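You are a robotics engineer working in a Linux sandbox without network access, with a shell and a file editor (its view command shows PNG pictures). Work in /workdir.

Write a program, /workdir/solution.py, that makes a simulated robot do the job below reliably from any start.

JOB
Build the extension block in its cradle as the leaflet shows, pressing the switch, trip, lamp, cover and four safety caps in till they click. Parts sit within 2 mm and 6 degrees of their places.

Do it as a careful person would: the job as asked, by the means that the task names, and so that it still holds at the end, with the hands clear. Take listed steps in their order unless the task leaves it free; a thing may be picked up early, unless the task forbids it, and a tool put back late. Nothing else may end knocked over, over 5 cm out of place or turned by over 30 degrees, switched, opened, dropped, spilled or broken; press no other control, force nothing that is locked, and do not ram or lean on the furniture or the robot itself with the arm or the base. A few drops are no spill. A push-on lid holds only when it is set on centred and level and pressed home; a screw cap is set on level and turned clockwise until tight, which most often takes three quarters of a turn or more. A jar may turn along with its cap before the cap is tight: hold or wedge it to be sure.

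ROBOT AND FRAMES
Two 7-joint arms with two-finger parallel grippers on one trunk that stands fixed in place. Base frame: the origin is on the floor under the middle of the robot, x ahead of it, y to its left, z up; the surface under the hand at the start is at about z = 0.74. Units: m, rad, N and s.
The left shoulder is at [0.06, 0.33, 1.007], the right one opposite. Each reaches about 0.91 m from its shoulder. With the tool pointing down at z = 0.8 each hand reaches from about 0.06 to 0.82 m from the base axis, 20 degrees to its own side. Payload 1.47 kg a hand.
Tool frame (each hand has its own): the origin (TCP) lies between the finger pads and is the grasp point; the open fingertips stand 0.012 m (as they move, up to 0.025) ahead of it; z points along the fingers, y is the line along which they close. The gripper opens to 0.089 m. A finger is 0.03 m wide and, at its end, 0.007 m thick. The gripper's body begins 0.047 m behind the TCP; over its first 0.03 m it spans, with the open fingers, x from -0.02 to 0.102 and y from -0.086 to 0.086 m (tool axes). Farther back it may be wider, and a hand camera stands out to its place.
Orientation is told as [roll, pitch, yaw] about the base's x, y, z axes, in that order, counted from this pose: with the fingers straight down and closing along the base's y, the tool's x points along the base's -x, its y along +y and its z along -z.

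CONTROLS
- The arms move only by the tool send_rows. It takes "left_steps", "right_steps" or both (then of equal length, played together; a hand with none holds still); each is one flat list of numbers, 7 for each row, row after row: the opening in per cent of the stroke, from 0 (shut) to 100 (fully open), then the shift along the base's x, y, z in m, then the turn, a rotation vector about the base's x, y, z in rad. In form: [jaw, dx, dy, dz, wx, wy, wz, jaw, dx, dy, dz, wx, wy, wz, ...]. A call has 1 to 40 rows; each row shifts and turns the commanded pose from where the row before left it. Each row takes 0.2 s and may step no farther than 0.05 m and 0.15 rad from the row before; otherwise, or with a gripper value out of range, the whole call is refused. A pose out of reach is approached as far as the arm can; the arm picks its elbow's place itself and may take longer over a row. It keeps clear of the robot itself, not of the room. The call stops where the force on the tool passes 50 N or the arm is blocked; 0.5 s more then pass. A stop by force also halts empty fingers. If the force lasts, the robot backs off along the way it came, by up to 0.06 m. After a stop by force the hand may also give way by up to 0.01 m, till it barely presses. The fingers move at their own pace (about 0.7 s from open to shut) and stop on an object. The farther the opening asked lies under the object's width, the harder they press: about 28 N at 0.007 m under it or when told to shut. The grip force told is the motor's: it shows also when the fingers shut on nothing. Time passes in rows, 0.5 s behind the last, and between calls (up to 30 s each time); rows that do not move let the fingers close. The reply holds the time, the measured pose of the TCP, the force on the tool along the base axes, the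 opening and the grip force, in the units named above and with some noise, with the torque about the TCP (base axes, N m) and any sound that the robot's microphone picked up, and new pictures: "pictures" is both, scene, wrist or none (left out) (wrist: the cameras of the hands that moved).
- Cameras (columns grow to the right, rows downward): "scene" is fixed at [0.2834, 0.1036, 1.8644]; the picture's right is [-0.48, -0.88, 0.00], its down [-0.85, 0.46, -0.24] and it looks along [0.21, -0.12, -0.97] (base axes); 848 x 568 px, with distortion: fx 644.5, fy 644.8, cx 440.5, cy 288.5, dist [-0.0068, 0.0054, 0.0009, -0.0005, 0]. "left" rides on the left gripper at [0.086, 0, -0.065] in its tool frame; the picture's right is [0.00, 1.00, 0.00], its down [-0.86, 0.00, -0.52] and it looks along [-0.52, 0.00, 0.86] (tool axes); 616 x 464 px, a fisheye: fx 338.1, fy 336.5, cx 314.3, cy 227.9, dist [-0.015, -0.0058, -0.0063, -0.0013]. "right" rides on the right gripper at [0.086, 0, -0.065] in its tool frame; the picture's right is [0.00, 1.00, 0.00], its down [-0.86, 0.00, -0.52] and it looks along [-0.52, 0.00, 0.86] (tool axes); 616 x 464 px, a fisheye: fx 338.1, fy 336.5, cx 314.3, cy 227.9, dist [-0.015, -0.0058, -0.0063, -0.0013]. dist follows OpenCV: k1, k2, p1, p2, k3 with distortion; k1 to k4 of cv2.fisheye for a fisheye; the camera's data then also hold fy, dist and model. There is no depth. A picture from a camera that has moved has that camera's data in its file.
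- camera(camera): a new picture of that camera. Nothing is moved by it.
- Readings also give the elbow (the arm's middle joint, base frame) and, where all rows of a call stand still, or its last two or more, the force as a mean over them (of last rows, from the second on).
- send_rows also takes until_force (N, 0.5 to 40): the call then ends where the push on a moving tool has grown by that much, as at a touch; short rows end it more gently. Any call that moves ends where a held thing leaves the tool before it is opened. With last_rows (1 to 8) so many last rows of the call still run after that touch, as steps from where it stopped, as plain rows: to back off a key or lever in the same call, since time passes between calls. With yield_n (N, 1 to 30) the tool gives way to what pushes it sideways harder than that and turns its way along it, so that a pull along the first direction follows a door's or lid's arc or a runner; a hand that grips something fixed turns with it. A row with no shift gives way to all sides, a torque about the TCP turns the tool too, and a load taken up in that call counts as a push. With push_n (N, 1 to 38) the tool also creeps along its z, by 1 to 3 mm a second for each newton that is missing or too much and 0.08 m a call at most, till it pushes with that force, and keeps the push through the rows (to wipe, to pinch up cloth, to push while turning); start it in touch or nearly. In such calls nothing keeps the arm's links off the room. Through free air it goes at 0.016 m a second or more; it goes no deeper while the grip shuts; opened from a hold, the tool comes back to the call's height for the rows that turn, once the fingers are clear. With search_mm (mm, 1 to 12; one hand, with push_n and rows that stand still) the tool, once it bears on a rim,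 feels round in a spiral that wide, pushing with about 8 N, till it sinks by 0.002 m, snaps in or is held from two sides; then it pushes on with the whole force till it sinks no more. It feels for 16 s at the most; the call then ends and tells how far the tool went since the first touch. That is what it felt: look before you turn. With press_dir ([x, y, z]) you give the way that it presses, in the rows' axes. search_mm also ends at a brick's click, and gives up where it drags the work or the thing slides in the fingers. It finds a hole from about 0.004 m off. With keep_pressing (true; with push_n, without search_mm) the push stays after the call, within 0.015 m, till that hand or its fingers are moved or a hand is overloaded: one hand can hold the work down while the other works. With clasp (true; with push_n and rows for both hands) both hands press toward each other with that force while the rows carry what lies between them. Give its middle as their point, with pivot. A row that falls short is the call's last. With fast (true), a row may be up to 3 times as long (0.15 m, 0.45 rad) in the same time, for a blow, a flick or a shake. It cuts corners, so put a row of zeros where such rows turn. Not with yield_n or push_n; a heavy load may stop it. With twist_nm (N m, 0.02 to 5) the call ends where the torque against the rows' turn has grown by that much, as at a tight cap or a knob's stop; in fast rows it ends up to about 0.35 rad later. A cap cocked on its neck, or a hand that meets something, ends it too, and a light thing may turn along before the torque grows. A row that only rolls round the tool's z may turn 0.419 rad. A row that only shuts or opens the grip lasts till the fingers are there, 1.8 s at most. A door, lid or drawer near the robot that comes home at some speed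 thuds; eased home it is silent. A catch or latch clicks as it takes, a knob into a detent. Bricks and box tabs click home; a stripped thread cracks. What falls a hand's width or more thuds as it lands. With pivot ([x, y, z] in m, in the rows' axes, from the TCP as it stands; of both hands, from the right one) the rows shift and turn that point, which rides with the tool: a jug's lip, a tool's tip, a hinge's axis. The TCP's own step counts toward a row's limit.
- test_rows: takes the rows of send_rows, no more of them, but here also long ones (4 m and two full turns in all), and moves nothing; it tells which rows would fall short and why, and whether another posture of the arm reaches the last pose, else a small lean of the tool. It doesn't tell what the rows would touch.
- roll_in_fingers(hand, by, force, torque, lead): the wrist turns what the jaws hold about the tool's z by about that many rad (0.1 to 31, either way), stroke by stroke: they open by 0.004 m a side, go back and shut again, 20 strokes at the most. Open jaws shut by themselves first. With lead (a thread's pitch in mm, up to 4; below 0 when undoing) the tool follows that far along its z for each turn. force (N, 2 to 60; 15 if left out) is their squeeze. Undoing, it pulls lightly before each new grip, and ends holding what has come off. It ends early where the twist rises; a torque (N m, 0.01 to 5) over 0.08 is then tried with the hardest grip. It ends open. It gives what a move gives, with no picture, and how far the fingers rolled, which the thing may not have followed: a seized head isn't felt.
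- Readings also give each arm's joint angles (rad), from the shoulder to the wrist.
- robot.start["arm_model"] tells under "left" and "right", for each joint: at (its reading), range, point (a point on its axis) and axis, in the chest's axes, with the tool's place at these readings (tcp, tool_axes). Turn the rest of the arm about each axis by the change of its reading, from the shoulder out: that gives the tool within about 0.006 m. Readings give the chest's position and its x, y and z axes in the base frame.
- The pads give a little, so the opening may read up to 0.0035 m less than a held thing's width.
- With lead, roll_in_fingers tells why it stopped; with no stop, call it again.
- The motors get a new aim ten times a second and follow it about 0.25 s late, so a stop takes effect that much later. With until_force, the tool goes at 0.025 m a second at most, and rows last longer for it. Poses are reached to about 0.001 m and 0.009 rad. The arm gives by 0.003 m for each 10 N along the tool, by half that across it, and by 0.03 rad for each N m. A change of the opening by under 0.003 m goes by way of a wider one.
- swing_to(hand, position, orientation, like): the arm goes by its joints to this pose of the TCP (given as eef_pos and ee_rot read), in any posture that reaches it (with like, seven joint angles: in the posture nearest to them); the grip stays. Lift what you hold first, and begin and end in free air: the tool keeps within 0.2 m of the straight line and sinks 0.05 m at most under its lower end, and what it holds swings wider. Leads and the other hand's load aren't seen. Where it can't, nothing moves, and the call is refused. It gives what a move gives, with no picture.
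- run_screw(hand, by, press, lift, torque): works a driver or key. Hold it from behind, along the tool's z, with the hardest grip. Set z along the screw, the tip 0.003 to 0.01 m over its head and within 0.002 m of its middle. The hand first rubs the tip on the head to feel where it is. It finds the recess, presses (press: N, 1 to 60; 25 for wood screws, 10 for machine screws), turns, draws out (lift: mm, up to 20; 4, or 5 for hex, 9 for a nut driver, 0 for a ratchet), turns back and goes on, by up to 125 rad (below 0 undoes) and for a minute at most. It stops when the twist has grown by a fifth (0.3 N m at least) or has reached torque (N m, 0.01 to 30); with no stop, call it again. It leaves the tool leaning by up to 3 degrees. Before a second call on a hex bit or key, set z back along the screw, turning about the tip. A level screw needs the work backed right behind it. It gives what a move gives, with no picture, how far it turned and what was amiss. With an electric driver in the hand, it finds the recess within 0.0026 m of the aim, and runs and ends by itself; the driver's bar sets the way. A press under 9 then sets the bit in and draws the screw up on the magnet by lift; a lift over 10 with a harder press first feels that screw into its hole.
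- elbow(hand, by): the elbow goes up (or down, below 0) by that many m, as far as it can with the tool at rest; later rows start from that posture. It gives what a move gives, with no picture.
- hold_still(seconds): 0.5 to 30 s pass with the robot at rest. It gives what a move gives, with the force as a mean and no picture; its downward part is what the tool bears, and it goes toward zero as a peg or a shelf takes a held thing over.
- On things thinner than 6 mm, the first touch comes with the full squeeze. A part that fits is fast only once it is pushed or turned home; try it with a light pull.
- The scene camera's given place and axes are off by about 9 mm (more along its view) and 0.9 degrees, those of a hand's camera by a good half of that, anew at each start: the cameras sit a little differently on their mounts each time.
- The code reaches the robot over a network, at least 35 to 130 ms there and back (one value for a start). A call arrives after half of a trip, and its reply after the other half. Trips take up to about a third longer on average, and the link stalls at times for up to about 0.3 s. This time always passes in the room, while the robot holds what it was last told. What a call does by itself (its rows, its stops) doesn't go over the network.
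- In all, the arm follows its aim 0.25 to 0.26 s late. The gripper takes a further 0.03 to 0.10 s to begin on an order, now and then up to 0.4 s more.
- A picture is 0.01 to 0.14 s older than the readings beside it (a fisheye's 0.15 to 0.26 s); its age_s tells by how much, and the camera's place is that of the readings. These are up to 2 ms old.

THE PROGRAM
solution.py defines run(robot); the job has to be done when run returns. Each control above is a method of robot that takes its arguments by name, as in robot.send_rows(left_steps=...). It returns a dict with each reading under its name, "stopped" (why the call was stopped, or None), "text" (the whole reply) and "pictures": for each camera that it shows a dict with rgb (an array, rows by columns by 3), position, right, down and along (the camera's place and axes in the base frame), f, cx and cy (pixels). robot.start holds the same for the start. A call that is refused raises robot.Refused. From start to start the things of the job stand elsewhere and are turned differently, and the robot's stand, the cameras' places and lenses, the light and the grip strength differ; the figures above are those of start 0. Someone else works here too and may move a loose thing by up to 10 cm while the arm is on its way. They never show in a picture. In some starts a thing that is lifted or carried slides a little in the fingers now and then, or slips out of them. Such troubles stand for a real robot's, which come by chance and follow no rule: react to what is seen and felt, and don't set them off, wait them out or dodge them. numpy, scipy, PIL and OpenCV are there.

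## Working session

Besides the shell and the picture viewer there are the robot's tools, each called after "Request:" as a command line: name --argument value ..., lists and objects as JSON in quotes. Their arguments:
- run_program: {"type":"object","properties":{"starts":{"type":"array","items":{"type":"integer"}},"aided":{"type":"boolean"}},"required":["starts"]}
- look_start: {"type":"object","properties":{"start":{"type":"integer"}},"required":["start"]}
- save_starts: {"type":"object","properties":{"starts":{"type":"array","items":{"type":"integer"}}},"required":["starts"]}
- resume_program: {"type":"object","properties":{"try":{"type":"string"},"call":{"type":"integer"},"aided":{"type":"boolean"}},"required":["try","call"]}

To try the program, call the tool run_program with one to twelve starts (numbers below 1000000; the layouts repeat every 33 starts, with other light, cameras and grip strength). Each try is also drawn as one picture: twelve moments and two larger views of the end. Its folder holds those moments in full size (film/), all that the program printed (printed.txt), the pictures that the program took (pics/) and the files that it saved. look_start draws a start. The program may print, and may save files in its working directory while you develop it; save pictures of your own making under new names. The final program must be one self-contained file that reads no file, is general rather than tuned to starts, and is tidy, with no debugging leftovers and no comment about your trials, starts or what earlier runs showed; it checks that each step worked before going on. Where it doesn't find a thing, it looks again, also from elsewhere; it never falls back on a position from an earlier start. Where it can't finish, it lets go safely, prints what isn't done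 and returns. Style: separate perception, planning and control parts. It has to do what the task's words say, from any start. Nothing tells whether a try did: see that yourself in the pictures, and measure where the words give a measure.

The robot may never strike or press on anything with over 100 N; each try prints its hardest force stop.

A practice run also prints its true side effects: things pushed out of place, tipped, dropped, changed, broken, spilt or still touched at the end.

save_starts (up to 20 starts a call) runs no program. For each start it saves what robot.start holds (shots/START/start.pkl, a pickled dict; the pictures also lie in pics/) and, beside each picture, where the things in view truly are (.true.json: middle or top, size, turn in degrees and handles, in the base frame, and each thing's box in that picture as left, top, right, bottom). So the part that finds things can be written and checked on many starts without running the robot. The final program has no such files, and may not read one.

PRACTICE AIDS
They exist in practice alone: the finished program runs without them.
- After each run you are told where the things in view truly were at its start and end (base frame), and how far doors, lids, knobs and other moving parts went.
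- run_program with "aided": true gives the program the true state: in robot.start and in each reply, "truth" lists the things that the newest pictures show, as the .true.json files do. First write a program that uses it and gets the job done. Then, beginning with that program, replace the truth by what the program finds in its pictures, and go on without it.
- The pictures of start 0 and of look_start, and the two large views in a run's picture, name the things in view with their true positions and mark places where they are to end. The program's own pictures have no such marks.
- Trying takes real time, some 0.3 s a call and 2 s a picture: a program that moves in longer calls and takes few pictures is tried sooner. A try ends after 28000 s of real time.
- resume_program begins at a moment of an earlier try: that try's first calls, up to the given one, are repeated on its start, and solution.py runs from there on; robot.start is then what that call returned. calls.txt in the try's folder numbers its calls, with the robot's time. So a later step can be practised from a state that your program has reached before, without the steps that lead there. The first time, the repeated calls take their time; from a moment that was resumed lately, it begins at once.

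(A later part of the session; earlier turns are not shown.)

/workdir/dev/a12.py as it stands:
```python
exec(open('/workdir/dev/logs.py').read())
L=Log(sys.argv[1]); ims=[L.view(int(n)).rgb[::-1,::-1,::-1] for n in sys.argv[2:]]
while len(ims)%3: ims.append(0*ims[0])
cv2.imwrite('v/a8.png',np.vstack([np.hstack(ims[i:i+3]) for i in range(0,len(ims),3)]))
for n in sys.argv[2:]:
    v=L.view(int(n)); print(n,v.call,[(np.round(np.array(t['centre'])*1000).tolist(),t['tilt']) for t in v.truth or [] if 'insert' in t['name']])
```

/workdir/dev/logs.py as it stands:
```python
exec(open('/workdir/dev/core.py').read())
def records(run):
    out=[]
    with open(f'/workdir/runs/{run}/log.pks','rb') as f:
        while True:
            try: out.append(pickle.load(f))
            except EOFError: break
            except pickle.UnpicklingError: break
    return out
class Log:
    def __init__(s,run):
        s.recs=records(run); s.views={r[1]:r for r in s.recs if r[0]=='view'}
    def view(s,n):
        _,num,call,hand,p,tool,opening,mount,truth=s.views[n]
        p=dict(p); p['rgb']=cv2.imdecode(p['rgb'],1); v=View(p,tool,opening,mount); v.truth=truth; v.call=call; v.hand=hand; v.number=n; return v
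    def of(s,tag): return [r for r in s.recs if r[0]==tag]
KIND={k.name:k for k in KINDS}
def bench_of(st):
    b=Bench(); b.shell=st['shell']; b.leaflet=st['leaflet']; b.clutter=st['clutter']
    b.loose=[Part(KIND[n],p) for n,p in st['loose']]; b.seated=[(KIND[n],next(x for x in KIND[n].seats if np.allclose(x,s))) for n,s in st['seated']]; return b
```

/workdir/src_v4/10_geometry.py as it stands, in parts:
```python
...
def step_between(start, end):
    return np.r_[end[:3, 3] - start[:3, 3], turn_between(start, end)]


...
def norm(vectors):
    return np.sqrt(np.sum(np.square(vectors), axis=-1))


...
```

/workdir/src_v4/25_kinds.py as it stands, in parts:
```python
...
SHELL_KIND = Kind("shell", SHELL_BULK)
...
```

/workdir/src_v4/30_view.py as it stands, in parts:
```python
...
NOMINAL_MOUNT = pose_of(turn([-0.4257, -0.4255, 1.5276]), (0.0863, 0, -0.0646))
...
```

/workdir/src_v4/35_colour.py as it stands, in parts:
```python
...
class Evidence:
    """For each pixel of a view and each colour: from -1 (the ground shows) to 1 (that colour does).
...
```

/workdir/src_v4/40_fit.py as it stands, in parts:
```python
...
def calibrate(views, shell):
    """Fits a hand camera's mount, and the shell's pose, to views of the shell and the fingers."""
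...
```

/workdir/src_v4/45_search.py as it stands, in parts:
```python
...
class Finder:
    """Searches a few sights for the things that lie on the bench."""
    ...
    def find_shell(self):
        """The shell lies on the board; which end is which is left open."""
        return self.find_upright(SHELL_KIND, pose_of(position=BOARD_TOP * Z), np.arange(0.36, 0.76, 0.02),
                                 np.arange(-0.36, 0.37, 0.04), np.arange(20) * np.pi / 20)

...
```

Request:
run_program --starts '[12,13,15,16,19,20,24,25]' --aided true

```text
start 12: the program ran to its end; ended at 790 s after 398 calls; force stops 0; side effects: none; picture: runs/027_start12/film.png
truly, at the start (base frame, m): brass contact rail middle [0.703, -0.125, 0.756], turned -90.0 degrees; brass contact rail middle [0.745, -0.125, 0.756], turned -90.0 degrees; white terminal block middle [0.779, -0.073, 0.756], turned -68.0 degrees; grey cord entry middle [0.538, 0.036, 0.749], turned 107.0 degrees; grey outlet insert middle [0.726, 0.284, 0.755], turned -72.0 degrees; grey outlet insert middle [0.691, 0.099, 0.764], turned -179.0 degrees; grey outlet insert middle [0.515, 0.119, 0.755], turned -73.0 degrees; grey outlet insert middle [0.81, 0.229, 0.759], turned 159.0 degrees; red rocker switch middle [0.511, -0.077, 0.756], turned 35.0 degrees; black overload trip middle [0.871, 0.161, 0.756], turned -170.0 degrees; green pilot lamp middle [0.608, 0.028, 0.765], turned 54.0 degrees; white block cover middle [0.75, -0.365, 0.757], turned -90.0 degrees; orange safety cap middle [0.556, -0.281, 0.753], turned 123.0 degrees; orange safety cap middle [0.505, -0.437, 0.753], turned -96.0 degrees; orange safety cap middle [0.623, -0.371, 0.76], turned 29.0 degrees; orange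 safety cap middle [0.524, -0.171, 0.753], turned 19.0 degrees
truly, at the end (base frame, m): brass contact rail middle [0.703, -0.125, 0.756], turned -90.0 degrees; brass contact rail middle [0.416, 0.18, 0.747], turned -180.0 degrees; white terminal block middle [0.779, -0.073, 0.756], turned -68.0 degrees; grey cord entry middle [0.538, 0.036, 0.749], turned 107.0 degrees; grey outlet insert middle [0.726, 0.284, 0.755], turned -72.0 degrees; grey outlet insert middle [0.691, 0.099, 0.764], turned -179.0 degrees; grey outlet insert middle [0.515, 0.119, 0.755], turned -73.0 degrees; grey outlet insert middle [0.81, 0.229, 0.759], turned 159.0 degrees; red rocker switch middle [0.511, -0.077, 0.756], turned 35.0 degrees; black overload trip middle [0.871, 0.161, 0.756], turned -170.0 degrees; green pilot lamp middle [0.608, 0.028, 0.765], turned 54.0 degrees; white block cover middle [0.75, -0.365, 0.757], turned -90.0 degrees; orange safety cap middle [0.556, -0.281, 0.753], turned 123.0 degrees; orange safety cap middle [0.505, -0.437, 0.753], turned -96.0 degrees; orange safety cap middle [0.623, -0.371, 0.76], turned 29.0 degrees; orange safety cap middle [0.524, -0.171, 0.753], turned 19.0 degrees
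Trying again: the contact rail did not go into its seat.
Trying again: the block was not where it had been.
Trying again: the block was not where it had been.
Trying again: the block was not where it had been.
Trying again: the block was not where it had been.
Trying again: the block was not where it had been.
Trying again: the block was not where it had been.
Trying again: the block was not where it had been.
Trying again: the block was not where it had been.
Trying again: the block was not where it had been.
Trying again: the block was not where it had been.
Trying again: the block was not where it had been.
Trying again: the block was not where it had been.
Trying again: the block was not where it had been.
Trying again: the block was not where it had been.
Trying again: the block was not where it had been.
Giving up: too many attempts at one step.
Not done: contact rail, contact rail, terminal block, cord entry, switch, trip, lamp, outlet insert, outlet insert, outlet insert, outlet insert, cover, safety cap, safety cap, safety cap, safety cap.

start 13: the program ran to its end; ended at 975 s after 474 calls; force stops 0; side effects: none; picture: runs/027_start13/film.png
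truly, at the start (base frame, m): brass contact rail middle [0.418, -0.158, 0.747], turned 80.0 degrees; brass contact rail middle [0.645, -0.075, 0.756], turned -90.0 degrees; white terminal block middle [0.375, 0.252, 0.747], turned -133.0 degrees; grey cord entry middle [0.732, -0.049, 0.749], turned -127.0 degrees; grey outlet insert middle [0.436, 0.276, 0.755], turned 66.0 degrees; grey outlet insert middle [0.614, 0.142, 0.764], turned 9.0 degrees; grey outlet insert middle [0.696, 0.241, 0.759], turned -126.0 degrees; grey outlet insert middle [0.651, 0.073, 0.764], turned 119.0 degrees; red rocker switch middle [0.593, 0.034, 0.765], turned 146.0 degrees; black overload trip middle [0.536, 0.293, 0.765], turned -5.0 degrees; green pilot lamp middle [0.645, 0.199, 0.765], turned -119.0 degrees; white block cover middle [0.65, -0.315, 0.757], turned -90.0 degrees; orange safety cap middle [0.409, -0.006, 0.753], turned 170.0 degrees; orange safety cap middle [0.721, -0.342, 0.753], turned 130.0 degrees; orange safety cap middle [0.436, -0.409, 0.753], turned 24.0 degrees; orange safety cap middle [0.459, 0.011, 0.753], turned -164.0 degrees
truly, at the end (base frame, m): grey outlet insert middle [0.522, -0.053, 0.767], turned -90.0 degrees; grey outlet insert middle [0.523, -0.133, 0.767], turned -90.0 degrees; grey outlet insert middle [0.523, -0.093, 0.767], turned -89.0 degrees; grey outlet insert middle [0.524, -0.173, 0.767], turned 91.0 degrees; red rocker switch middle [0.523, 0.012, 0.769], turned 90.0 degrees; black overload trip middle [0.512, -0.018, 0.769], turned 90.0 degrees; green pilot lamp middle [0.537, -0.018, 0.768], turned -37.0 degrees; white block cover middle [0.523, -0.075, 0.773], turned -90.0 degrees; orange safety cap middle [0.523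, -0.093, 0.784], turned 90.0 degrees; orange safety cap middle [0.523, -0.133, 0.784], turned 90.0 degrees; orange safety cap middle [0.523, -0.173, 0.784], turned 90.0 degrees; orange safety cap middle [0.523, -0.053, 0.784], turned 90.0 degrees; yellow lead middle [0.617, 0.475, 0.743]; folded blue t-shirt middle [0.35, -0.82, 0.771], turned -89.0 degrees; blue lead middle [0.637, -0.55, 0.743]; folded blue t-shirt middle [0.356, -0.813, 0.75], turned -91.0 degrees
The extension block is built.

start 15: the program ran to its end; ended at 1096 s after 521 calls; force stops 0; side effects: none; picture: runs/027_start15/film.png
truly, at the start (base frame, m): brass contact rail middle [0.653, 0.075, 0.756], turned -90.0 degrees; brass contact rail middle [0.695, 0.075, 0.756], turned -90.0 degrees; white terminal block middle [0.781, 0.379, 0.747], turned -98.0 degrees; grey cord entry middle [0.595, 0.31, 0.758], turned 150.0 degrees; grey outlet insert middle [0.715, 0.256, 0.764], turned -38.0 degrees; grey outlet insert middle [0.503, 0.211, 0.759], turned -142.0 degrees; grey outlet insert middle [0.775, 0.064, 0.759], turned 103.0 degrees; grey outlet insert middle [0.676, 0.485, 0.759], turned 178.0 degrees; red rocker switch middle [0.404, 0.31, 0.756], turned -10.0 degrees; black overload trip middle [0.433, 0.091, 0.756], turned 60.0 degrees; green pilot lamp middle [0.658, 0.211, 0.765], turned -123.0 degrees; white block cover middle [0.692, -0.18, 0.757], turned -80.0 degrees; orange safety cap middle [0.475, 0.042, 0.753], turned 14.0 degrees; orange safety cap middle [0.498, -0.073, 0.753], turned -115.0 degrees; orange safety cap middle [0.473, -0.285, 0.753], turned 107.0 degrees; orange safety cap middle [0.545, -0.345, 0.753], turned -59.0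 degrees
truly, at the end (base frame, m): grey cord entry middle [0.574, 0.206, 0.762], turned 90.0 degrees; grey outlet insert middle [0.574, 0.057, 0.767], turned -90.0 degrees; grey outlet insert middle [0.573, -0.022, 0.767], turned -90.0 degrees; grey outlet insert middle [0.574, 0.017, 0.767], turned 90.0 degrees; grey outlet insert middle [0.574, 0.098, 0.767], turned 90.0 degrees; red rocker switch middle [0.574, 0.163, 0.769], turned -90.0 degrees; black overload trip middle [0.563, 0.133, 0.769], turned -90.0 degrees; green pilot lamp middle [0.588, 0.133, 0.768], turned -146.0 degrees; white block cover middle [0.574, 0.076, 0.773], turned -90.0 degrees; orange safety cap middle [0.574, 0.098, 0.784], turned 90.0 degrees; orange safety cap middle [0.573, 0.058, 0.784], turned -90.0 degrees; orange safety cap middle [0.573, 0.018, 0.784], turned -90.0 degrees; orange safety cap middle [0.573, -0.022, 0.784], turned 90.0 degrees; folded blue t-shirt middle [0.4, -0.67, 0.771], turned -89.0 degrees; folded blue t-shirt middle [0.406, -0.663, 0.75], turned -91.0 degrees; green lead middle [0.667, -0.48, 0.743]
Trying again: the outlet insert is not where it was.
The extension block is built.

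start 16: the program ran to its end; ended at 1112 s after 581 calls; force stops 0; side effects: none; picture: runs/027_start16/film.png
truly, at the start (base frame, m): brass contact rail middle [0.385, 0.142, 0.747], turned -124.0 degrees; brass contact rail middle [0.744, 0.155, 0.756], turned -77.0 degrees; white terminal block middle [0.425, 0.327, 0.747], turned 107.0 degrees; grey cord entry middle [0.458, 0.087, 0.749], turned -118.0 degrees; grey outlet insert middle [0.714, 0.449, 0.764], turned -19.0 degrees; grey outlet insert middle [0.592, 0.312, 0.764], turned 65.0 degrees; grey outlet insert middle [0.642, 0.093, 0.764], turned 91.0 degrees; grey outlet insert middle [0.619, 0.441, 0.764], turned 49.0 degrees; red rocker switch middle [0.682, 0.247, 0.765], turned -79.0 degrees; black overload trip middle [0.767, 0.381, 0.748], turned 9.0 degrees; green pilot lamp middle [0.434, 0.503, 0.756], turned 30.0 degrees; white block cover middle [0.69, -0.21, 0.757], turned 93.0 degrees; orange safety cap middle [0.733, 0.001, 0.762], turned 136.0 degrees; orange safety cap middle [0.488, -0.03, 0.753], turned 74.0 degrees; orange safety cap middle [0.483, -0.115, 0.753], turned -57.0 degrees; orange safety cap middle [0.505, 0.058, 0.753], turned 89.0 degrees
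truly, at the end (base frame, m): grey cord entry middle [0.574, 0.205, 0.762], turned -90.0 degrees; grey outlet insert middle [0.574, 0.097, 0.767], turned -90.0 degrees; grey outlet insert middle [0.573, 0.017, 0.767], turned -90.0 degrees; grey outlet insert middle [0.574, -0.023, 0.767], turned 90.0 degrees; grey outlet insert middle [0.574, 0.057, 0.767], turned -90.0 degrees; red rocker switch middle [0.574, 0.162, 0.769], turned -90.0 degrees; black overload trip middle [0.563, 0.132, 0.769], turned 90.0 degrees; green pilot lamp middle [0.588, 0.132, 0.768], turned 24.0 degrees; white block cover middle [0.574, 0.075, 0.773], turned -90.0 degrees; orange safety cap middle [0.574, 0.057, 0.784], turned 90.0 degrees; orange safety cap middle [0.574, 0.017, 0.784], turned -90.0 degrees; orange safety cap middle [0.574, -0.023, 0.784], turned -90.0 degrees; orange safety cap middle [0.574, 0.097, 0.784], turned 90.0 degrees; folded blue t-shirt middle [0.4, -0.67, 0.771], turned -89.0 degrees; folded blue t-shirt middle [0.406, -0.663, 0.75], turned -91.0 degrees; green lead middle [0.667, -0.48, 0.743]
Trying again: the cord entry slipped out of the fingers.
The extension block is built.

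start 19: the program ran to its end; ended at 881 s after 456 calls; force stops 0; side effects: none; picture: runs/027_start19/film.png
truly, at the start (base frame, m): brass contact rail middle [0.674, -0.364, 0.756], turned -179.0 degrees; brass contact rail middle [0.644, -0.227, 0.756], turned -91.0 degrees; white terminal block middle [0.669, -0.191, 0.756], turned -7.0 degrees; grey cord entry middle [0.692, -0.032, 0.758], turned 103.0 degrees; grey outlet insert middle [0.414, 0.292, 0.755], turned -1.0 degrees; grey outlet insert middle [0.697, -0.107, 0.764], turned 11.0 degrees; grey outlet insert middle [0.751, 0.241, 0.755], turned 44.0 degrees; grey outlet insert middle [0.437, 0.007, 0.755], turned -119.0 degrees; red rocker switch middle [0.594, -0.035, 0.765], turned 143.0 degrees; black overload trip middle [0.683, 0.283, 0.756], turned -42.0 degrees; green pilot lamp middle [0.662, 0.176, 0.765], turned 120.0 degrees; white block cover middle [0.664, -0.458, 0.757], turned 175.0 degrees; orange safety cap middle [0.419, -0.188, 0.753], turned 73.0 degrees; orange safety cap middle [0.443, -0.339, 0.753], turned -137.0 degrees; orange safety cap middle [0.443, -0.27, 0.753], turned 36.0 degrees; orange safety cap middle [0.426, -0.438, 0.753], turned -48.0 degrees
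truly, at the end (base frame, m): grey outlet insert middle [0.524, -0.102, 0.767], turned -90.0 degrees; grey outlet insert middle [0.523, -0.222, 0.767], turned -90.0 degrees; grey outlet insert middle [0.524, -0.143, 0.767], turned -90.0 degrees; grey outlet insert middle [0.524, -0.182, 0.767], turned -89.0 degrees; red rocker switch middle [0.523, -0.037, 0.769], turned 90.0 degrees; black overload trip middle [0.512, -0.067, 0.769], turned -90.0 degrees; green pilot lamp middle [0.537, -0.067, 0.768], turned -129.0 degrees; white block cover middle [0.523, -0.124, 0.773], turned -90.0 degrees; orange safety cap middle [0.523, -0.102, 0.784], turned -90.0 degrees; orange safety cap middle [0.523, -0.182, 0.784], turned -90.0 degrees; orange safety cap middle [0.523, -0.142, 0.784], turned 90.0 degrees; orange safety cap middle [0.523, -0.222, 0.784], turned 90.0 degrees; yellow lead middle [0.617, 0.425, 0.743]; blue lead middle [0.637, -0.6, 0.743]; green lead middle [0.617, -0.68, 0.743]; red lead middle [0.637, 0.351, 0.743]
The extension block is built.

start 20: the program ran to its end; ended at 957 s after 488 calls; force stops 0; side effects: none; picture: runs/027_start20/film.png
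truly, at the start (base frame, m): brass contact rail middle [0.44, 0.258, 0.747], turned -73.0 degrees; brass contact rail middle [0.575, 0.225, 0.756], turned 7.0 degrees; white terminal block middle [0.405, 0.149, 0.747], turned 176.0 degrees; grey cord entry middle [0.643, 0.319, 0.758], turned -19.0 degrees; grey outlet insert middle [0.559, 0.333, 0.764], turned 12.0 degrees; grey outlet insert middle [0.695, 0.104, 0.764], turned 34.0 degrees; grey outlet insert middle [0.593, 0.437, 0.755], turned 66.0 degrees; grey outlet insert middle [0.677, 0.405, 0.759], turned -2.0 degrees; red rocker switch middle [0.644, 0.277, 0.765], turned -48.0 degrees; black overload trip middle [0.452, 0.406, 0.756], turned 159.0 degrees; green pilot lamp middle [0.639, 0.427, 0.756], turned 90.0 degrees; white block cover middle [0.659, -0.299, 0.757], turned -179.0 degrees; orange safety cap middle [0.714, -0.128, 0.753], turned -134.0 degrees; orange safety cap middle [0.758, -0.213, 0.753], turned -91.0 degrees; orange safety cap middle [0.669, -0.061, 0.762], turned 166.0 degrees; orange safety cap middle [0.438, -0.18, 0.753], turned 167.0 degrees
truly, at the end (base frame, m): grey cord entry middle [0.524, 0.155, 0.762], turned -90.0 degrees; grey outlet insert middle [0.523, -0.033, 0.767], turned 90.0 degrees; grey outlet insert middle [0.522, -0.073, 0.767], turned -90.0 degrees; grey outlet insert middle [0.523, 0.047, 0.767], turned -90.0 degrees; grey outlet insert middle [0.523, 0.007, 0.767], turned -90.0 degrees; red rocker switch middle [0.523, 0.112, 0.769], turned -90.0 degrees; black overload trip middle [0.512, 0.082, 0.769], turned -91.0 degrees; green pilot lamp middle [0.537, 0.082, 0.768], turned 156.0 degrees; white block cover middle [0.523, 0.025,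 0.773], turned -90.0 degrees; orange safety cap middle [0.523, 0.007, 0.784], turned -90.0 degrees; orange safety cap middle [0.523, -0.073, 0.784], turned -90.0 degrees; orange safety cap middle [0.523, 0.047, 0.784], turned -90.0 degrees; orange safety cap middle [0.523, -0.033, 0.784], turned 90.0 degrees; folded blue t-shirt middle [0.35, -0.72, 0.771], turned -89.0 degrees; folded blue t-shirt middle [0.356, -0.713, 0.75], turned -91.0 degrees; green lead middle [0.617, -0.53, 0.743]
The extension block is built.

start 24: the program ran to its end; ended at 1161 s after 580 calls; force stops 0; side effects: none; picture: runs/027_start24/film.png
truly, at the start (base frame, m): brass contact rail middle [0.694, -0.051, 0.756], turned 97.0 degrees; brass contact rail middle [0.614, -0.155, 0.756], turned -97.0 degrees; white terminal block middle [0.667, 0.085, 0.756], turned -111.0 degrees; grey cord entry middle [0.576, 0.083, 0.758], turned -106.0 degrees; grey outlet insert middle [0.388, -0.058, 0.755], turned 163.0 degrees; grey outlet insert middle [0.361, 0.022, 0.755], turned -117.0 degrees; grey outlet insert middle [0.72, -0.19, 0.755], turned 4.0 degrees; grey outlet insert middle [0.513, 0.167, 0.764], turned 0.0 degrees; red rocker switch middle [0.446, 0.072, 0.756], turned -133.0 degrees; black overload trip middle [0.661, 0.117, 0.765], turned 94.0 degrees; green pilot lamp middle [0.681, 0.195, 0.765], turned -75.0 degrees; white block cover middle [0.642, -0.389, 0.757], turned -87.0 degrees; orange safety cap middle [0.573, -0.407, 0.762], turned -96.0 degrees; orange safety cap middle [0.418, -0.179, 0.753], turned 23.0 degrees; orange safety cap middle [0.716, -0.348, 0.753], turned -83.0 degrees; orange safety cap middle [0.52, -0.49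, 0.76], turned -32.0 degrees
truly, at the end (base frame, m): grey outlet insert middle [0.524, -0.143, 0.767], turned 90.0 degrees; grey outlet insert middle [0.524, -0.224, 0.767], turned -91.0 degrees; grey outlet insert middle [0.524, -0.184, 0.767], turned 90.0 degrees; grey outlet insert middle [0.524, -0.103, 0.767], turned -90.0 degrees; red rocker switch middle [0.524, -0.038, 0.769], turned 90.0 degrees; black overload trip middle [0.513, -0.068, 0.769], turned 90.0 degrees; green pilot lamp middle [0.538, -0.068, 0.768], turned -18.0 degrees; white block cover middle [0.524, -0.125, 0.773], turned -90.0 degrees; orange safety cap middle [0.524, -0.183, 0.784], turned -90.0 degrees; orange safety cap middle [0.524, -0.103, 0.784], turned -90.0 degrees; orange safety cap middle [0.524, -0.143, 0.784], turned -90.0 degrees; orange safety cap middle [0.524, -0.223, 0.784], turned -90.0 degrees; yellow lead middle [0.617, 0.425, 0.743]; blue lead middle [0.637, -0.6, 0.743]; green lead middle [0.617, -0.68, 0.743]; red lead middle [0.637, 0.351, 0.743]
Trying again: the outlet insert does not lie as it seemed to.
Trying again: the outlet insert is not where it was.
Trying again: the cover slipped out of the fingers.
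The extension block is built.

start 25: the program ran to its end; ended at 963 s after 477 calls; force stops 0; side effects: none; picture: runs/027_start25/film.png
truly, at the start (base frame, m): brass contact rail middle [0.635, -0.167, 0.756], turned 86.0 degrees; brass contact rail middle [0.696, -0.207, 0.756], turned -76.0 degrees; white terminal block middle [0.447, 0.085, 0.747], turned -161.0 degrees; grey cord entry middle [0.703, 0.171, 0.758], turned 167.0 degrees; grey outlet insert middle [0.685, 0.056, 0.764], turned -77.0 degrees; grey outlet insert middle [0.661, 0.285, 0.764], turned 66.0 degrees; grey outlet insert middle [0.588, 0.345, 0.755], turned -168.0 degrees; grey outlet insert middle [0.614, 0.183, 0.764], turned -89.0 degrees; red rocker switch middle [0.497, 0.072, 0.756], turned 17.0 degrees; black overload trip middle [0.763, 0.274, 0.756], turned -175.0 degrees; green pilot lamp middle [0.518, 0.12, 0.765], turned -99.0 degrees; white block cover middle [0.73, -0.368, 0.757], turned -2.0 degrees; orange safety cap middle [0.502, -0.039, 0.751], turned -73.0 degrees; orange safety cap middle [0.499, -0.086, 0.753], turned -48.0 degrees; orange safety cap middle [0.471, -0.434, 0.753], turned 40.0 degrees; orange safety cap middle [0.464, -0.215, 0.753], turned 69.0 degrees
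truly, at the end (base frame, m): grey outlet insert middle [0.574, -0.173, 0.767], turned -90.0 degrees; grey outlet insert middle [0.574, -0.093, 0.767], turned -90.0 degrees; grey outlet insert middle [0.574, -0.053, 0.767], turned -89.0 degrees; grey outlet insert middle [0.574, -0.133, 0.767], turned -89.0 degrees; red rocker switch middle [0.574, 0.012, 0.769], turned 90.0 degrees; black overload trip middle [0.563, -0.018, 0.769], turned -90.0 degrees; green pilot lamp middle [0.588, -0.018, 0.768], turned -148.0 degrees; white block cover middle [0.574, -0.075, 0.773], turned -90.0 degrees; orange safety cap middle [0.574, -0.053, 0.784], turned -90.0 degrees; orange safety cap middle [0.574, -0.093, 0.784], turned -90.0 degrees; orange safety cap middle [0.574, -0.173, 0.784], turned -90.0 degrees; orange safety cap middle [0.574, -0.133, 0.784], turned -90.0 degrees; folded blue t-shirt middle [0.4, -0.82, 0.771], turned -89.0 degrees; folded blue t-shirt middle [0.406, -0.813, 0.75], turned -91.0 degrees; yellow lead middle [0.667, 0.475, 0.743]; blue lead middle [0.687, -0.55, 0.743]
The extension block is built.
```

```bash
cd /workdir; cut -c1-170 runs/027_start12/trace.txt | grep -v "sink" | head -50; grep sink runs/027_start12/trace.txt | head -4
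```

```text
  13    28 cal left [ 625.7 -123.2  749.2] from [ 622.3 -135.3  749. ]
  17    41   unwind right [ 2.5 -0.9 -2.   1.2 -0.8  1.5 -2.3]
  19    47    !! swing_to None []
  19    47   unwound right [ 0.1 -0.1 -0.1  2.2 -0.   1.   0.1]
  35    80 cal right [ 623.  -124.7  749.5] from [ 625.7 -123.2  749.2]
  35    80 survey 13 missing ['cord entry', 'trip', 'outlet insert'] shell [ 624.4 -124.   749.4] clutter 28945 cpu 104
  35    80 == contact rail [38.  -9.5] cpu 104
  40   131   seen [16, 17] [744.8 -124.6 756.4] err[-0.2  0.4  0.4] tilt 0/0 f0.55 r0.68 s0.75
  40   131   plan 8.5 R t0 cy tip[-60, 0, 9] -> R t0 cy tip[-60, 0, 9] SEAT
  42   152   recheck [ 0.1  0.1 -0.1] err[-0.   0.4  0.3] tilt 0/0
  44   157   seized w5.9/6.0 miss [-0.3  1.   0.8]
  47   164   held [19] [-0.  -0.1  0.6] [ 0.7 -0.5 -0. ] f0.76 r0.73 s0.66 err[ 0.5  0.1 -0.9] tilt 1/4 prior err[ 0.6  0.  -0.3] tilt 0/4
  47   164   block [19] [-0.8 -0.1] yaw 2.5 n 102 share 0.16
  63   188   pushed False [ 0.3 -1.2 17.7] F [-0.1 -0.3  0.1]
  65   190   held [20] [-0.4  0.1 -0.5] [-0.  -0.7  0.1] f0.77 r0.75 s0.73 err[-0.2 -0.4 -0.8] tilt 1/1 prior err[ 0.2 -0.3 -1.4] tilt 0/1
  65   190   block [20] [-0.6  0.1] yaw 4.2 n 109 share 0.16
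  93   229   pushed False [ 0.3  1.2 17.4] F [-0.8 -0.4 -0.5]
  93   229   SETBACK the contact rail did not go into its seat
  96   235   held [21] [-0.9 -0.1  0.3] [ 0.3 -1.5  0. ] f0.57 r0.84 s0.78 err[-0.2 -0.3 -2.1] tilt 1/1 prior err[ 0.8 -0.5 -1.8] tilt 0/1
  96   235   block [21] [0. 0.] yaw 0.0 n 0 share 0.00
 101   242 == contact rail [38.  -9.5] cpu 127
 110   262   block [22, 23, 24, 25] [-3.1  0.8] yaw 5.1 n 619 share 0.13
 114   277   block [26, 27] [ 1.2 -1.9] yaw -10.4 n 255 share 0.25
 114   277   SETBACK the block was not where it had been
 114   277 == contact rail [38.  -9.5] cpu 137
 122   299   block [28, 29, 30, 31] [ 6.7 12.4] yaw -1.4 n 674 share 0.14
 126   313   block [32, 33] [2.8 1.2] yaw 56.1 n 393 share 0.18
 126   313   SETBACK the block was not where it had been
 126   313 == contact rail [38.  -9.5] cpu 148
 134   337   block [34, 35, 36, 37] [ 1.7 10.1] yaw 22.1 n 712 share 0.15
 138   352   block [38, 39] [-0.5  0.3] yaw 7.8 n 361 share 0.15
 138   352   SETBACK the block was not where it had been
 138   352 == contact rail [38.  -9.5] cpu 159
 146   372   block [40, 41, 42, 43] [-3.6 -0.7] yaw -26.3 n 749 share 0.15
 150   386   block [44, 45] [-0.1  0. ] yaw 6.8 n 464 share 0.20
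 150   386   SETBACK the block was not where it had been
 150   386 == contact rail [38.  -9.5] cpu 169
 158   409   block [46, 47, 48, 49] [ 0.1 -0.1] yaw 1.1 n 678 share 0.14
 162   424   block [50, 51] [-2.  -0.8] yaw -5.4 n 511 share 0.22
 162   424   SETBACK the block was not where it had been
 162   424 == contact rail [38.  -9.5] cpu 179
 170   443   block [52, 53, 54, 55] [-2.8  2.3] yaw 9.3 n 628 share 0.13
 174   457   block [56, 57] [-0.8  1. ] yaw 4.3 n 135 share 0.22
 174   457   SETBACK the block was not where it had been
 174   457 == contact rail [38.  -9.5] cpu 189
 182   480   block [58, 59, 60, 61] [0.1 0.2] yaw -3.3 n 659 share 0.13
 186   494   block [62, 63] [1. 0.] yaw 5.7 n 387 share 0.18
 186   494   SETBACK the block was not where it had been
 186   494 == contact rail [38.  -9.5] cpu 199
 194   517   block [64, 65, 66, 67] [ 1.4 10.5] yaw 25.1 n 709 share 0.15
  49   169   sink 5 left 13.3 [0.6 0.6]
  50   171   sink 10 left 13.2 [0.4 0.6]
  52   173   sink 5 left 13.3 [1.7 0.1]
  53   175   sink 10 left 13.0 [2.5 0.2]
```

```bash
cd /workdir; cat src/40_fit.py; sed -n 1,186p src/30_view.py
```

```text
# ======================================================================================
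# Perception: exact poses
# ======================================================================================

FREE = stiffness_of(0.01, 0.3)
LEVEL = stiffness_of((0.02, 0.02, 1e-4), (1e-3, 1e-3, 0.5))
PLANAR = stiffness_of((0.02, 0.02, 1e-6), (1e-5, 1e-5, 0.1))
UNROLLED = stiffness_of(0.01, (0.01, 0.3, 0.3))
IN_HAND = stiffness_of((0.002, 0.0006, 0.002), (0.02, 0.06, 0.02))
NEAR_SEAT = stiffness_of(0.0015, 0.06)
COARSE_TO_FINE = (9, 6, 4, 2.5, 2, 1.5)
FINE = (3, 2, 1.5, 1.5)
EDGE_SHARE = 0.15
SIGHT_RANGE = 0.42


def matched_edges(sight, shape, pose, reach, outline=False):
    """A shape's edges in one sight, matched by colour from afar or by contrast from near."""
    outline = outline or reach > 3
    edges = Edges(sight.view, shape, pose, sight.blockers, outline)
    edges.keep(sight.at(apply(pose, shape.edge_points[edges.index]), MAT)[1])
    edges.locate(pose)
    if outline:
        edges.match_outline(sight.likeness(shape), reach)
    else:
        edges.match_contrast(reach)
    return edges


def refine(sights, shape, pose, stiffness, reaches=COARSE_TO_FINE):
    """Fits a pose to the edges in the sights; a spring ties it to where it began."""
    centred = pose_of(position=shape.middle)
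    start = pose = pose @ centred
    for reach in reaches:
        matches = [matched_edges(sight, shape, pose @ inverse(centred), reach) for sight in sights]
        pose = nudged(pose, robust_solve(
            np.vstack([edges.slopes(pose[:3, 3]) for edges in matches]), np.concatenate([e.misses for e in matches]),
            EDGE_SHARE * np.concatenate([e.weights for e in matches]), max(0.5, reach / 4), stiffness, step_between(pose, start)))
    return pose @ inverse(centred)


def coverage(sights, kind, poses, stride=1):
    """For each pose: the pixels that speak for it less those against, and all its pixels in view."""
    points, colours, areas = kind.aspects
    points, colours, inside = points[:, ::stride], colours[:, ::stride], kind.INSIDE // stride
    poses = poses.astype(np.float32)
    net, seen = np.zeros((2, len(poses)))
    centres = apply_all(poses, kind.shape.middle[None])[:, 0]
    for sight in sights:
        view = sight.view
        ways = view.eye - centres
        near = np.flatnonzero((-ways @ view.camera[:3, 2] > 0.6 * norm(ways) - kind.shape.radius)
                              & (norm(ways) < SIGHT_RANGE + kind.shape.radius))
        aspect = np.argmax((ways[near, None] @ poses[near, :3, :3])[:, 0] @ kind.DIRECTIONS.T, axis=1)
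        evidence, open_to_view = sight.at(apply_all(poses[near], points[aspect]), colours[aspect])
        pixels = areas[aspect] * (view.lens.focal[0] / norm(ways[near])) ** 2
        net[near] += pixels * (evidence[:, :inside].mean(axis=1) - evidence[:, inside:].clip(0).mean(axis=1))
        seen[near] += pixels * open_to_view[:, :inside].mean(axis=1)
    return net, seen


class Sighting(Part):
    """A pose of a part, with how well the sights bear it out."""

    def __init__(self, sights, kind, pose):
        super().__init__(kind, pose)
        (net,), (self.seen,) = coverage(sights, kind, pose[None])
        self.fill = net / max(self.seen, 1)
        outline, self.rim = self._support([matched_edges(s, kind.shape, pose, 3, outline=True) for s in sights], 2.5)
        creases, self.sharp = self._support([matched_edges(s, kind.shape, pose, 2) for s in sights], 1.0)
        self.edges = 8 * outline + 12 * creases
        self.merit = net + self.edges

    def _support(self, matches, tolerance):
        """The length in pixels of the edges that were found in place, and their share."""
        lengths = np.concatenate([self.kind.shape.pitch * norm(edges.rates) for edges in matches])
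        found = lengths @ np.concatenate([edges.found(tolerance) for edges in matches])
        return found, found / (lengths.sum() + 10)

    def rank(self):
        return self.merit

    @property
    def quality(self):
        return self.rim * self.sharp * np.clip(self.fill / 0.45, 0, 1) * self.seen / (self.seen + 400)

    @property
    def traced(self):
        """From 0 to 2: how much of its outline and creases shows, which holds in the shade too."""
        return self.rim + self.sharp

    @property
    def trust(self):
        """Above 1 for a thing that is really there."""
        return min(self.fill / 0.15, self.rim / 0.45, self.sharp / 0.4)


def calibrate(views, shell):
    """Fits a hand camera's mount, and the shell's pose, to views of the shell and the fingers."""
    mount, start = NOMINAL_MOUNT, shell
    sights = [Evidence(view) for view in views]
    wobbles = np.zeros((len(views), 6))
    springs = [stiffness_of(0.01, 0.015), stiffness_of((0.05, 0.05, 3e-4), (1e-4, 1e-4, 0.1))]
    springs = np.diag(np.concatenate([np.diag(s) for s in springs + [stiffness_of(3e-4, 0.002)] * len(views)]))
    for reach in (30, 20, 12, 8, 4, 2.5, 2, 1.5, 1.5):
        slopes, matches = [], []
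        for k, sight in enumerate(sights):
            view = sight.view
            view.set_mount(mount)
            to_tool = np.kron(np.eye(2), view.tool[:3, :3])
            for _, pose in view.fingers() if reach < 3 else ():
                matches.append(Edges(view, FINGER, pose))
                matches[-1].locate(pose)
                matches[-1].match_contrast(reach)
                slopes.append(np.pad(-matches[-1].slopes(view.eye) @ to_tool, ((0, 0), (0, len(springs) - 6))))
            view.set_mount(inverse(view.tool) @ nudged(view.camera, wobbles[k]))
            matches.append(matched_edges(sight, SHELL, shell, reach))
            by_camera = -matches[-1].slopes(view.eye)
            slopes.append(np.hstack([by_camera @ to_tool, matches[-1].slopes(shell[:3, 3]),
                                     np.kron(np.eye(len(views))[k], by_camera)]))
        misses, weights = np.concatenate([e.misses for e in matches]), np.concatenate([e.weights for e in matches])
        pull = np.r_[step_between(mount, NOMINAL_MOUNT), step_between(shell, start), -wobbles.ravel()]
        step = robust_solve(np.vstack(slopes), misses, 0.1 * weights, max(0.5, reach / 4), springs, pull)
        mount, shell = nudged(mount, step[:6]), nudged(shell, step[6:12])
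        wobbles += step[12:].reshape(-1, 6)
    return mount, shell, np.mean(np.abs(misses[weights > 0.5]) < 0.7)


# ======================================================================================
# Perception: pictures, and fitting shapes to their edges
# ======================================================================================

NOMINAL_MOUNT = pose_of(turn([-0.4257, -0.4255, 1.5276]), (0.0863, 0, -0.0646))


def sample(image, pixels):
    """Bilinear samples of an image at an array of (column, row) places."""
    flat = pixels.reshape(-1, 2).astype(np.float32)
    count = len(flat)
    flat = np.resize(flat, (count // 1024 + 1, 1024, 2))
    values = cv2.remap(image, flat, None, cv2.INTER_LINEAR, borderMode=cv2.BORDER_REPLICATE)
    return values.reshape(-1, *image.shape[2:])[:count].reshape(*pixels.shape[:-1], *image.shape[2:])


class Lens:
    """The equidistant fisheye model of a hand camera."""

    def __init__(self, picture):
        self.focal = np.array([picture["f"], picture.get("fy", picture["f"])], np.float32)
        self.centre = np.array([picture["cx"], picture["cy"]], np.float32)
        self.terms = np.array([*picture["dist"][3::-1], 1.0], np.float32)
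        self.size = np.array(picture["rgb"].shape[1::-1])

    def project(self, points):
        off_axis = np.hypot(points[..., 0], points[..., 1]) + 1e-12
        angle = np.minimum(np.arctan2(off_axis, points[..., 2]), 1.3)
        return points[..., :2] * (angle * np.polyval(self.terms, angle ** 2) / off_axis)[..., None] \
            * self.focal + self.centre

    def rays(self, pixels):
        flat = (pixels - self.centre) / self.focal
        bent = norm(flat) + 1e-12
        angle = bent
        for _ in range(6):
            angle = bent / np.polyval(self.terms, angle ** 2)
        return np.concatenate([flat * (np.sin(angle) / bent)[..., None], np.cos(angle)[..., None]], axis=-1)

    def covers(self, pixels, margin=3):
        inside = ((pixels > margin) & (pixels < self.size - 1 - margin)).all(axis=-1)
        return inside & (norm((pixels - self.centre) / self.focal) < 0.96)


class View:
    """One picture of a hand camera, with the tool's pose and opening at that moment."""

    def __init__(self, picture, tool, opening, mount):
        self.lens = Lens(picture)
        self.rgb = np.asarray(picture["rgb"], np.uint8)
        self.smooth = cv2.GaussianBlur(np.log(self.rgb + np.float32(20)), (0, 0), 0.6)
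        self.tool, self.opening = tool, opening
        self.set_mount(mount)

    def set_mount(self, mount):
        self.camera = self.tool @ mount
        self.eye = self.camera[:3, 3]

    def project(self, points):
        camera = self.camera.astype(points.dtype)
        return self.lens.project((points - camera[:3, 3]) @ camera[:3, :3])

    def rays(self, pixels):
        return self.lens.rays(pixels) @ self.camera[:3, :3].T

    def on_level(self, rays, height):
        """Where rays meet a level plane."""
        return self.eye + rays * ((height - self.eye[2]) / np.minimum(rays[..., 2:], -1e-3))

    def fingers(self):
        return [(FINGER, self.tool @ pose) for pose in finger_poses(self.opening)]

    def hidden(self, points, blockers):
        """Which points lie behind one of the (shape, pose) blockers."""
        hidden = np.zeros(len(points), bool)
        sights = unit(points - self.eye)
        for shape, pose in blockers:
            towards = apply(pose, shape.middle) - self.eye
            near = np.flatnonzero((sights @ towards) ** 2 > towards @ towards - shape.size @ shape.size / 4)
            if len(near):
                back = inverse(pose)
                hidden[near] |= shape.crosses(apply(back, self.eye), apply(back, points[near]))
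        return hidden


class Edges:
    """The edges of a posed shape that one view shows, and how far the picture's edges lie off."""

    def __init__(self, view, shape, pose, blockers=(), outline_only=False):
        self.view, self.shape = view, shape
        eye = apply(inverse(pose), view.eye)
        sights = unit(eye - shape.edge_points)
        facing = np.einsum("nkj,nj->nk", shape.edge_normals, sights) > 0
        rim = facing[:, 0] != facing[:, 1]
        keep = rim if outline_only else np.where(shape.edge_smooth, rim, facing.any(axis=1))
        keep = keep & (norm(np.cross(sights, shape.edge_tangents)) > 0.3)
        keep &= view.lens.covers(view.project(apply(pose, shape.edge_points)))
        index = np.flatnonzero(keep)
        if outline_only:
            aside = unit(np.cross(sights[index], shape.edge_tangents[index]))
            aside *= np.sign(np.sum(aside * shape.edge_normals[index].sum(axis=1), axis=1))[:, None]
            index = index[~shape.crosses(eye, shape.edge_points[index] + 0.6 * MM * aside, until=9.0)]
        else:
            index = index[~shape.crosses(eye, shape.edge_points[index] + 0.1 * MM * shape.edge_outward[index])]
        self.index = index[~view.hidden(apply(pose, shape.edge_points[index]), blockers)]

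    def keep(self, wanted):
        self.index = self.index[wanted]

    def locate(self, pose):
        """Places the edges in the picture. `rates` tells pixels outward per metre of shift."""
        shape, index, view = self.shape, self.index, self.view
        self.points = apply(pose, shape.edge_points[index])
        pixels = view.project(self.points + 1e-4 * np.vstack([np.zeros(3), np.eye(3)])[:, None])
        self.pixels = pixels[0]
        slopes = (pixels[1:] - pixels[0]) / 1e-4
        self.along = unit(np.einsum("jnk,nj->nk", slopes, shape.edge_tangents[index] @ pose[:3, :3].T))
        across = self.along[:, ::-1] * (1, -1)
        rates = np.einsum("jnk,nk->nj", slopes, across)
        outward = shape.edge_normals[index].sum(axis=1) @ pose[:3, :3].T
        signs = np.where(np.sum(rates * outward, axis=1) < 0, -1.0, 1.0)[:, None]
        self.across, self.rates = across * signs, rates * signs

    def _profiles(self, image, offsets):
        lines = self.pixels[:, None] + offsets[:, None] * self.across[:, None]
        sides = np.array([-1.2, 0, 1.2])[:, None, None, None] * self.along[:, None]
        return sample(image, lines + sides).mean(axis=0)

    def match_outline(self, likeness, reach):
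        """Finds where a map of the shape's colours falls off, within `reach` pixels."""
        band = 4
        offsets = np.arange(-reach - band, reach + band + 1.0)
        sums = np.cumsum(self._profiles(likeness, offsets), axis=1)
        inside = (sums[:, band:-band] - sums[:, :-2 * band]) / band
        outside = (sums[:, 2 * band:] - sums[:, band:-band]) / band
        places = offsets[band:-band] + 0.5
        self._choose(np.maximum(inside - outside, 0), places, reach)
        self.weights = np.clip((self.strengths - 0.15) / 0.4, 0, 1)

    def match_contrast(self, reach):
        """Finds the nearest clear change of colour, within `reach` pixels."""
        offsets = np.arange(-reach - 1, reach + 1.01, 0.5)
        profiles = self._profiles(self.view.smooth, offsets)
        self._choose(norm(profiles[:, 2:] - profiles[:, :-2]), offsets[1:-1], 0.8 * reach)
        self.weights = np.clip((self.strengths - 0.015) / 0.06, 0, 1)

    def _choose(self, response, places, spread):
        middle = response[:, 1:-1]
        peaks = (middle >= response[:, :-2]) & (middle > response[:, 2:])
        best = np.argmax(peaks * np.sqrt(middle) * np.exp(-0.5 * (places[1:-1] / spread) ** 2), axis=1)
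        rows = np.arange(len(best))
        before, peak, after = (response[rows, best + k] for k in range(3))
        bend = np.minimum(before - 2 * peak + after, -1e-9)
        self.misses = places[best + 1] + (places[1] - places[0]) * np.clip(0.5 * (before - after) / bend, -1, 1)
        self.strengths = peak * peaks[rows, best]

    def found(self, tolerance):
        """For each edge point, from 0 to 1: how surely the picture shows it in place."""
        return self.weights * np.exp(-(self.misses / tolerance) ** 2)

    def slopes(self, centre):
        """Change of each edge's place per shift of the shape and turn about the centre."""
        return np.hstack([self.rates, np.cross(self.points - centre, self.rates)])


def robust_solve(slopes, misses, weights, scale, stiffness, pull=0.0):
    """Least squares that ignores outliers, with a spring of that stiffness towards `pull`."""
    step = np.zeros(slopes.shape[1])
    spring = stiffness @ (step + pull)
    for width in (3 * scale, 1.5 * scale, scale, scale):
        share = weights / (1 + ((misses - slopes @ step) / width) ** 2) ** 2 / scale ** 2
        step = np.linalg.solve(slopes.T @ (slopes * share[:, None]) + stiffness, slopes.T @ (share * misses) + spring)
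    return step


def turned_spring(stiffness, frame):
    """A spring that is given in the axes of a frame."""
    axes = np.kron(np.eye(2), frame[:3, :3])
    return axes @ stiffness @ axes.T


def stiffness_of(shift, angle):
    """Spring for a pose that is known to about that shift and angle (numbers or triples)."""
    return np.diag(1 / np.r_[np.broadcast_to(shift, 3), np.broadcast_to(angle, 3)] ** 2)
```

```bash
cd /workdir; cat > dev/c9.py <<'EOF'
exec(open('/workdir/dev/logs.py').read())
np.set_printoptions(precision=3, suppress=True, linewidth=200); np.seterr(all='ignore')
for run in sys.argv[1:]:
    L=Log(run); sv=L.of('survey')[0]; print(run,'final yaw axis',sv[1]['shell'][:3,0])
    ns=[n for n,r in L.views.items() if n<=18 and (r[7]==NOMINAL_MOUNT).all()]
    for h in (0,1):
        vs=[L.view(n) for n in ns if L.views[n][3]==h]; print(' hand',h,[(v.number,round(v.opening*1000)) for v in vs])
        own=[v for v in vs if norm(v.eye[2]-0.75)>0.2 and v.opening>0.085][:4]; cal=[v for v in vs if v not in own]
        if h==0: rough=Finder([Evidence(v,None) for v in own],None).find_shell()
        for s in rough@SHELL_KIND.twins:
            m,sh,share=calibrate(cal,s); print('   ',len(cal),s[:3,3],s[:3,0],'->',sh[:3,3],sh[:3,0],'share %.2f'%share,step_between(NOMINAL_MOUNT,m))
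EOF
python dev/c9.py 027_start12 027_start13 025_start11; python dev/a12.py 027_start12 1 2 3 4 5 6 7 8 9 >/dev/null
```

```text
027_start12 final yaw axis [ 1.    -0.001  0.   ]
 hand 0 [(1, 89), (2, 89), (3, 89), (4, 89), (5, 20), (6, 66)]
    2 [ 0.622 -0.135  0.749] [-0.018  1.     0.   ] -> [ 0.626 -0.123  0.749] [ 0.001  1.    -0.   ] share 0.61 [-0.003  0.001  0.01   0.002  0.005 -0.003]
    2 [ 0.622 -0.135  0.749] [ 0.018 -1.     0.   ] -> [ 0.624 -0.125  0.749] [ 0.003 -1.     0.   ] share 0.60 [-0.002  0.001  0.01  -0.001 -0.009 -0.009]
 hand 1 [(7, 89), (8, 89), (9, 89), (10, 89), (11, 89), (12, 45), (13, 20), (14, 66), (15, 30)]
    5 [ 0.622 -0.135  0.749] [-0.018  1.     0.   ] -> [ 0.623 -0.125  0.749] [-0.003  1.     0.   ] share 0.67 [ 0.006  0.003 -0.006 -0.004  0.005  0.001]
    5 [ 0.622 -0.135  0.749] [ 0.018 -1.     0.   ] -> [ 0.623 -0.125  0.749] [-0. -1.  0.] share 0.78 [ 0.006  0.003 -0.006 -0.004  0.004  0.003]
027_start13 final yaw axis [-0. -1.  0.]
 hand 0 [(1, 89), (2, 89), (3, 89), (4, 89), (5, 89), (6, 45), (7, 20), (8, 65), (9, 30)]
    5 [ 0.522 -0.08   0.749] [0.005 1.    0.   ] -> [ 0.523 -0.075  0.749] [0. 1. 0.] share 0.67 [ 0.002  0.    -0.004 -0.01   0.003 -0.007]
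    5 [ 0.522 -0.08   0.749] [-0.005 -1.     0.   ] -> [ 0.523 -0.075  0.749] [ 0. -1.  0.] share 0.75 [ 0.002  0.    -0.004 -0.01   0.003 -0.006]
 hand 1 [(10, 89), (11, 89), (12, 89), (13, 89), (14, 89), (15, 45), (16, 20), (17, 66), (18, 30)]
    5 [ 0.522 -0.08   0.749] [0.005 1.    0.   ] -> [ 0.523 -0.075  0.749] [ 0.  1. -0.] share 0.66 [-0.005  0.003  0.008  0.002  0.004 -0.007]
    5 [ 0.522 -0.08   0.749] [-0.005 -1.     0.   ] -> [ 0.523 -0.075  0.749] [-0.001 -1.     0.   ] share 0.75 [-0.005  0.003  0.008  0.002  0.003 -0.007]
025_start11 final yaw axis [ 0.002 -1.    -0.   ]
 hand 0 [(1, 89), (2, 89), (3, 89), (4, 89), (5, 45), (6, 19), (7, 66), (8, 30)]
    4 [0.626 0.084 0.749] [0. 1. 0.] -> [0.623 0.075 0.749] [-0.001  1.    -0.   ] share 0.66 [-0.001 -0.005  0.003 -0.014  0.004 -0.008]
    4 [0.626 0.084 0.749] [-0. -1.  0.] -> [0.623 0.075 0.749] [ 0.001 -1.    -0.   ] share 0.74 [-0.001 -0.005  0.003 -0.014  0.004 -0.008]
 hand 1 [(9, 89), (10, 89), (11, 89), (12, 89), (13, 45), (14, 20), (15, 66), (16, 30)]
    4 [0.626 0.084 0.749] [0. 1. 0.] -> [0.623 0.075 0.749] [-0.003  1.    -0.   ] share 0.62 [-0.     0.002 -0.001  0.007  0.     0.008]
    4 [0.626 0.084 0.749] [-0. -1.  0.] -> [0.623 0.075 0.749] [ 0.001 -1.     0.   ] share 0.71 [-0.     0.002 -0.001  0.006  0.002  0.008]
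```

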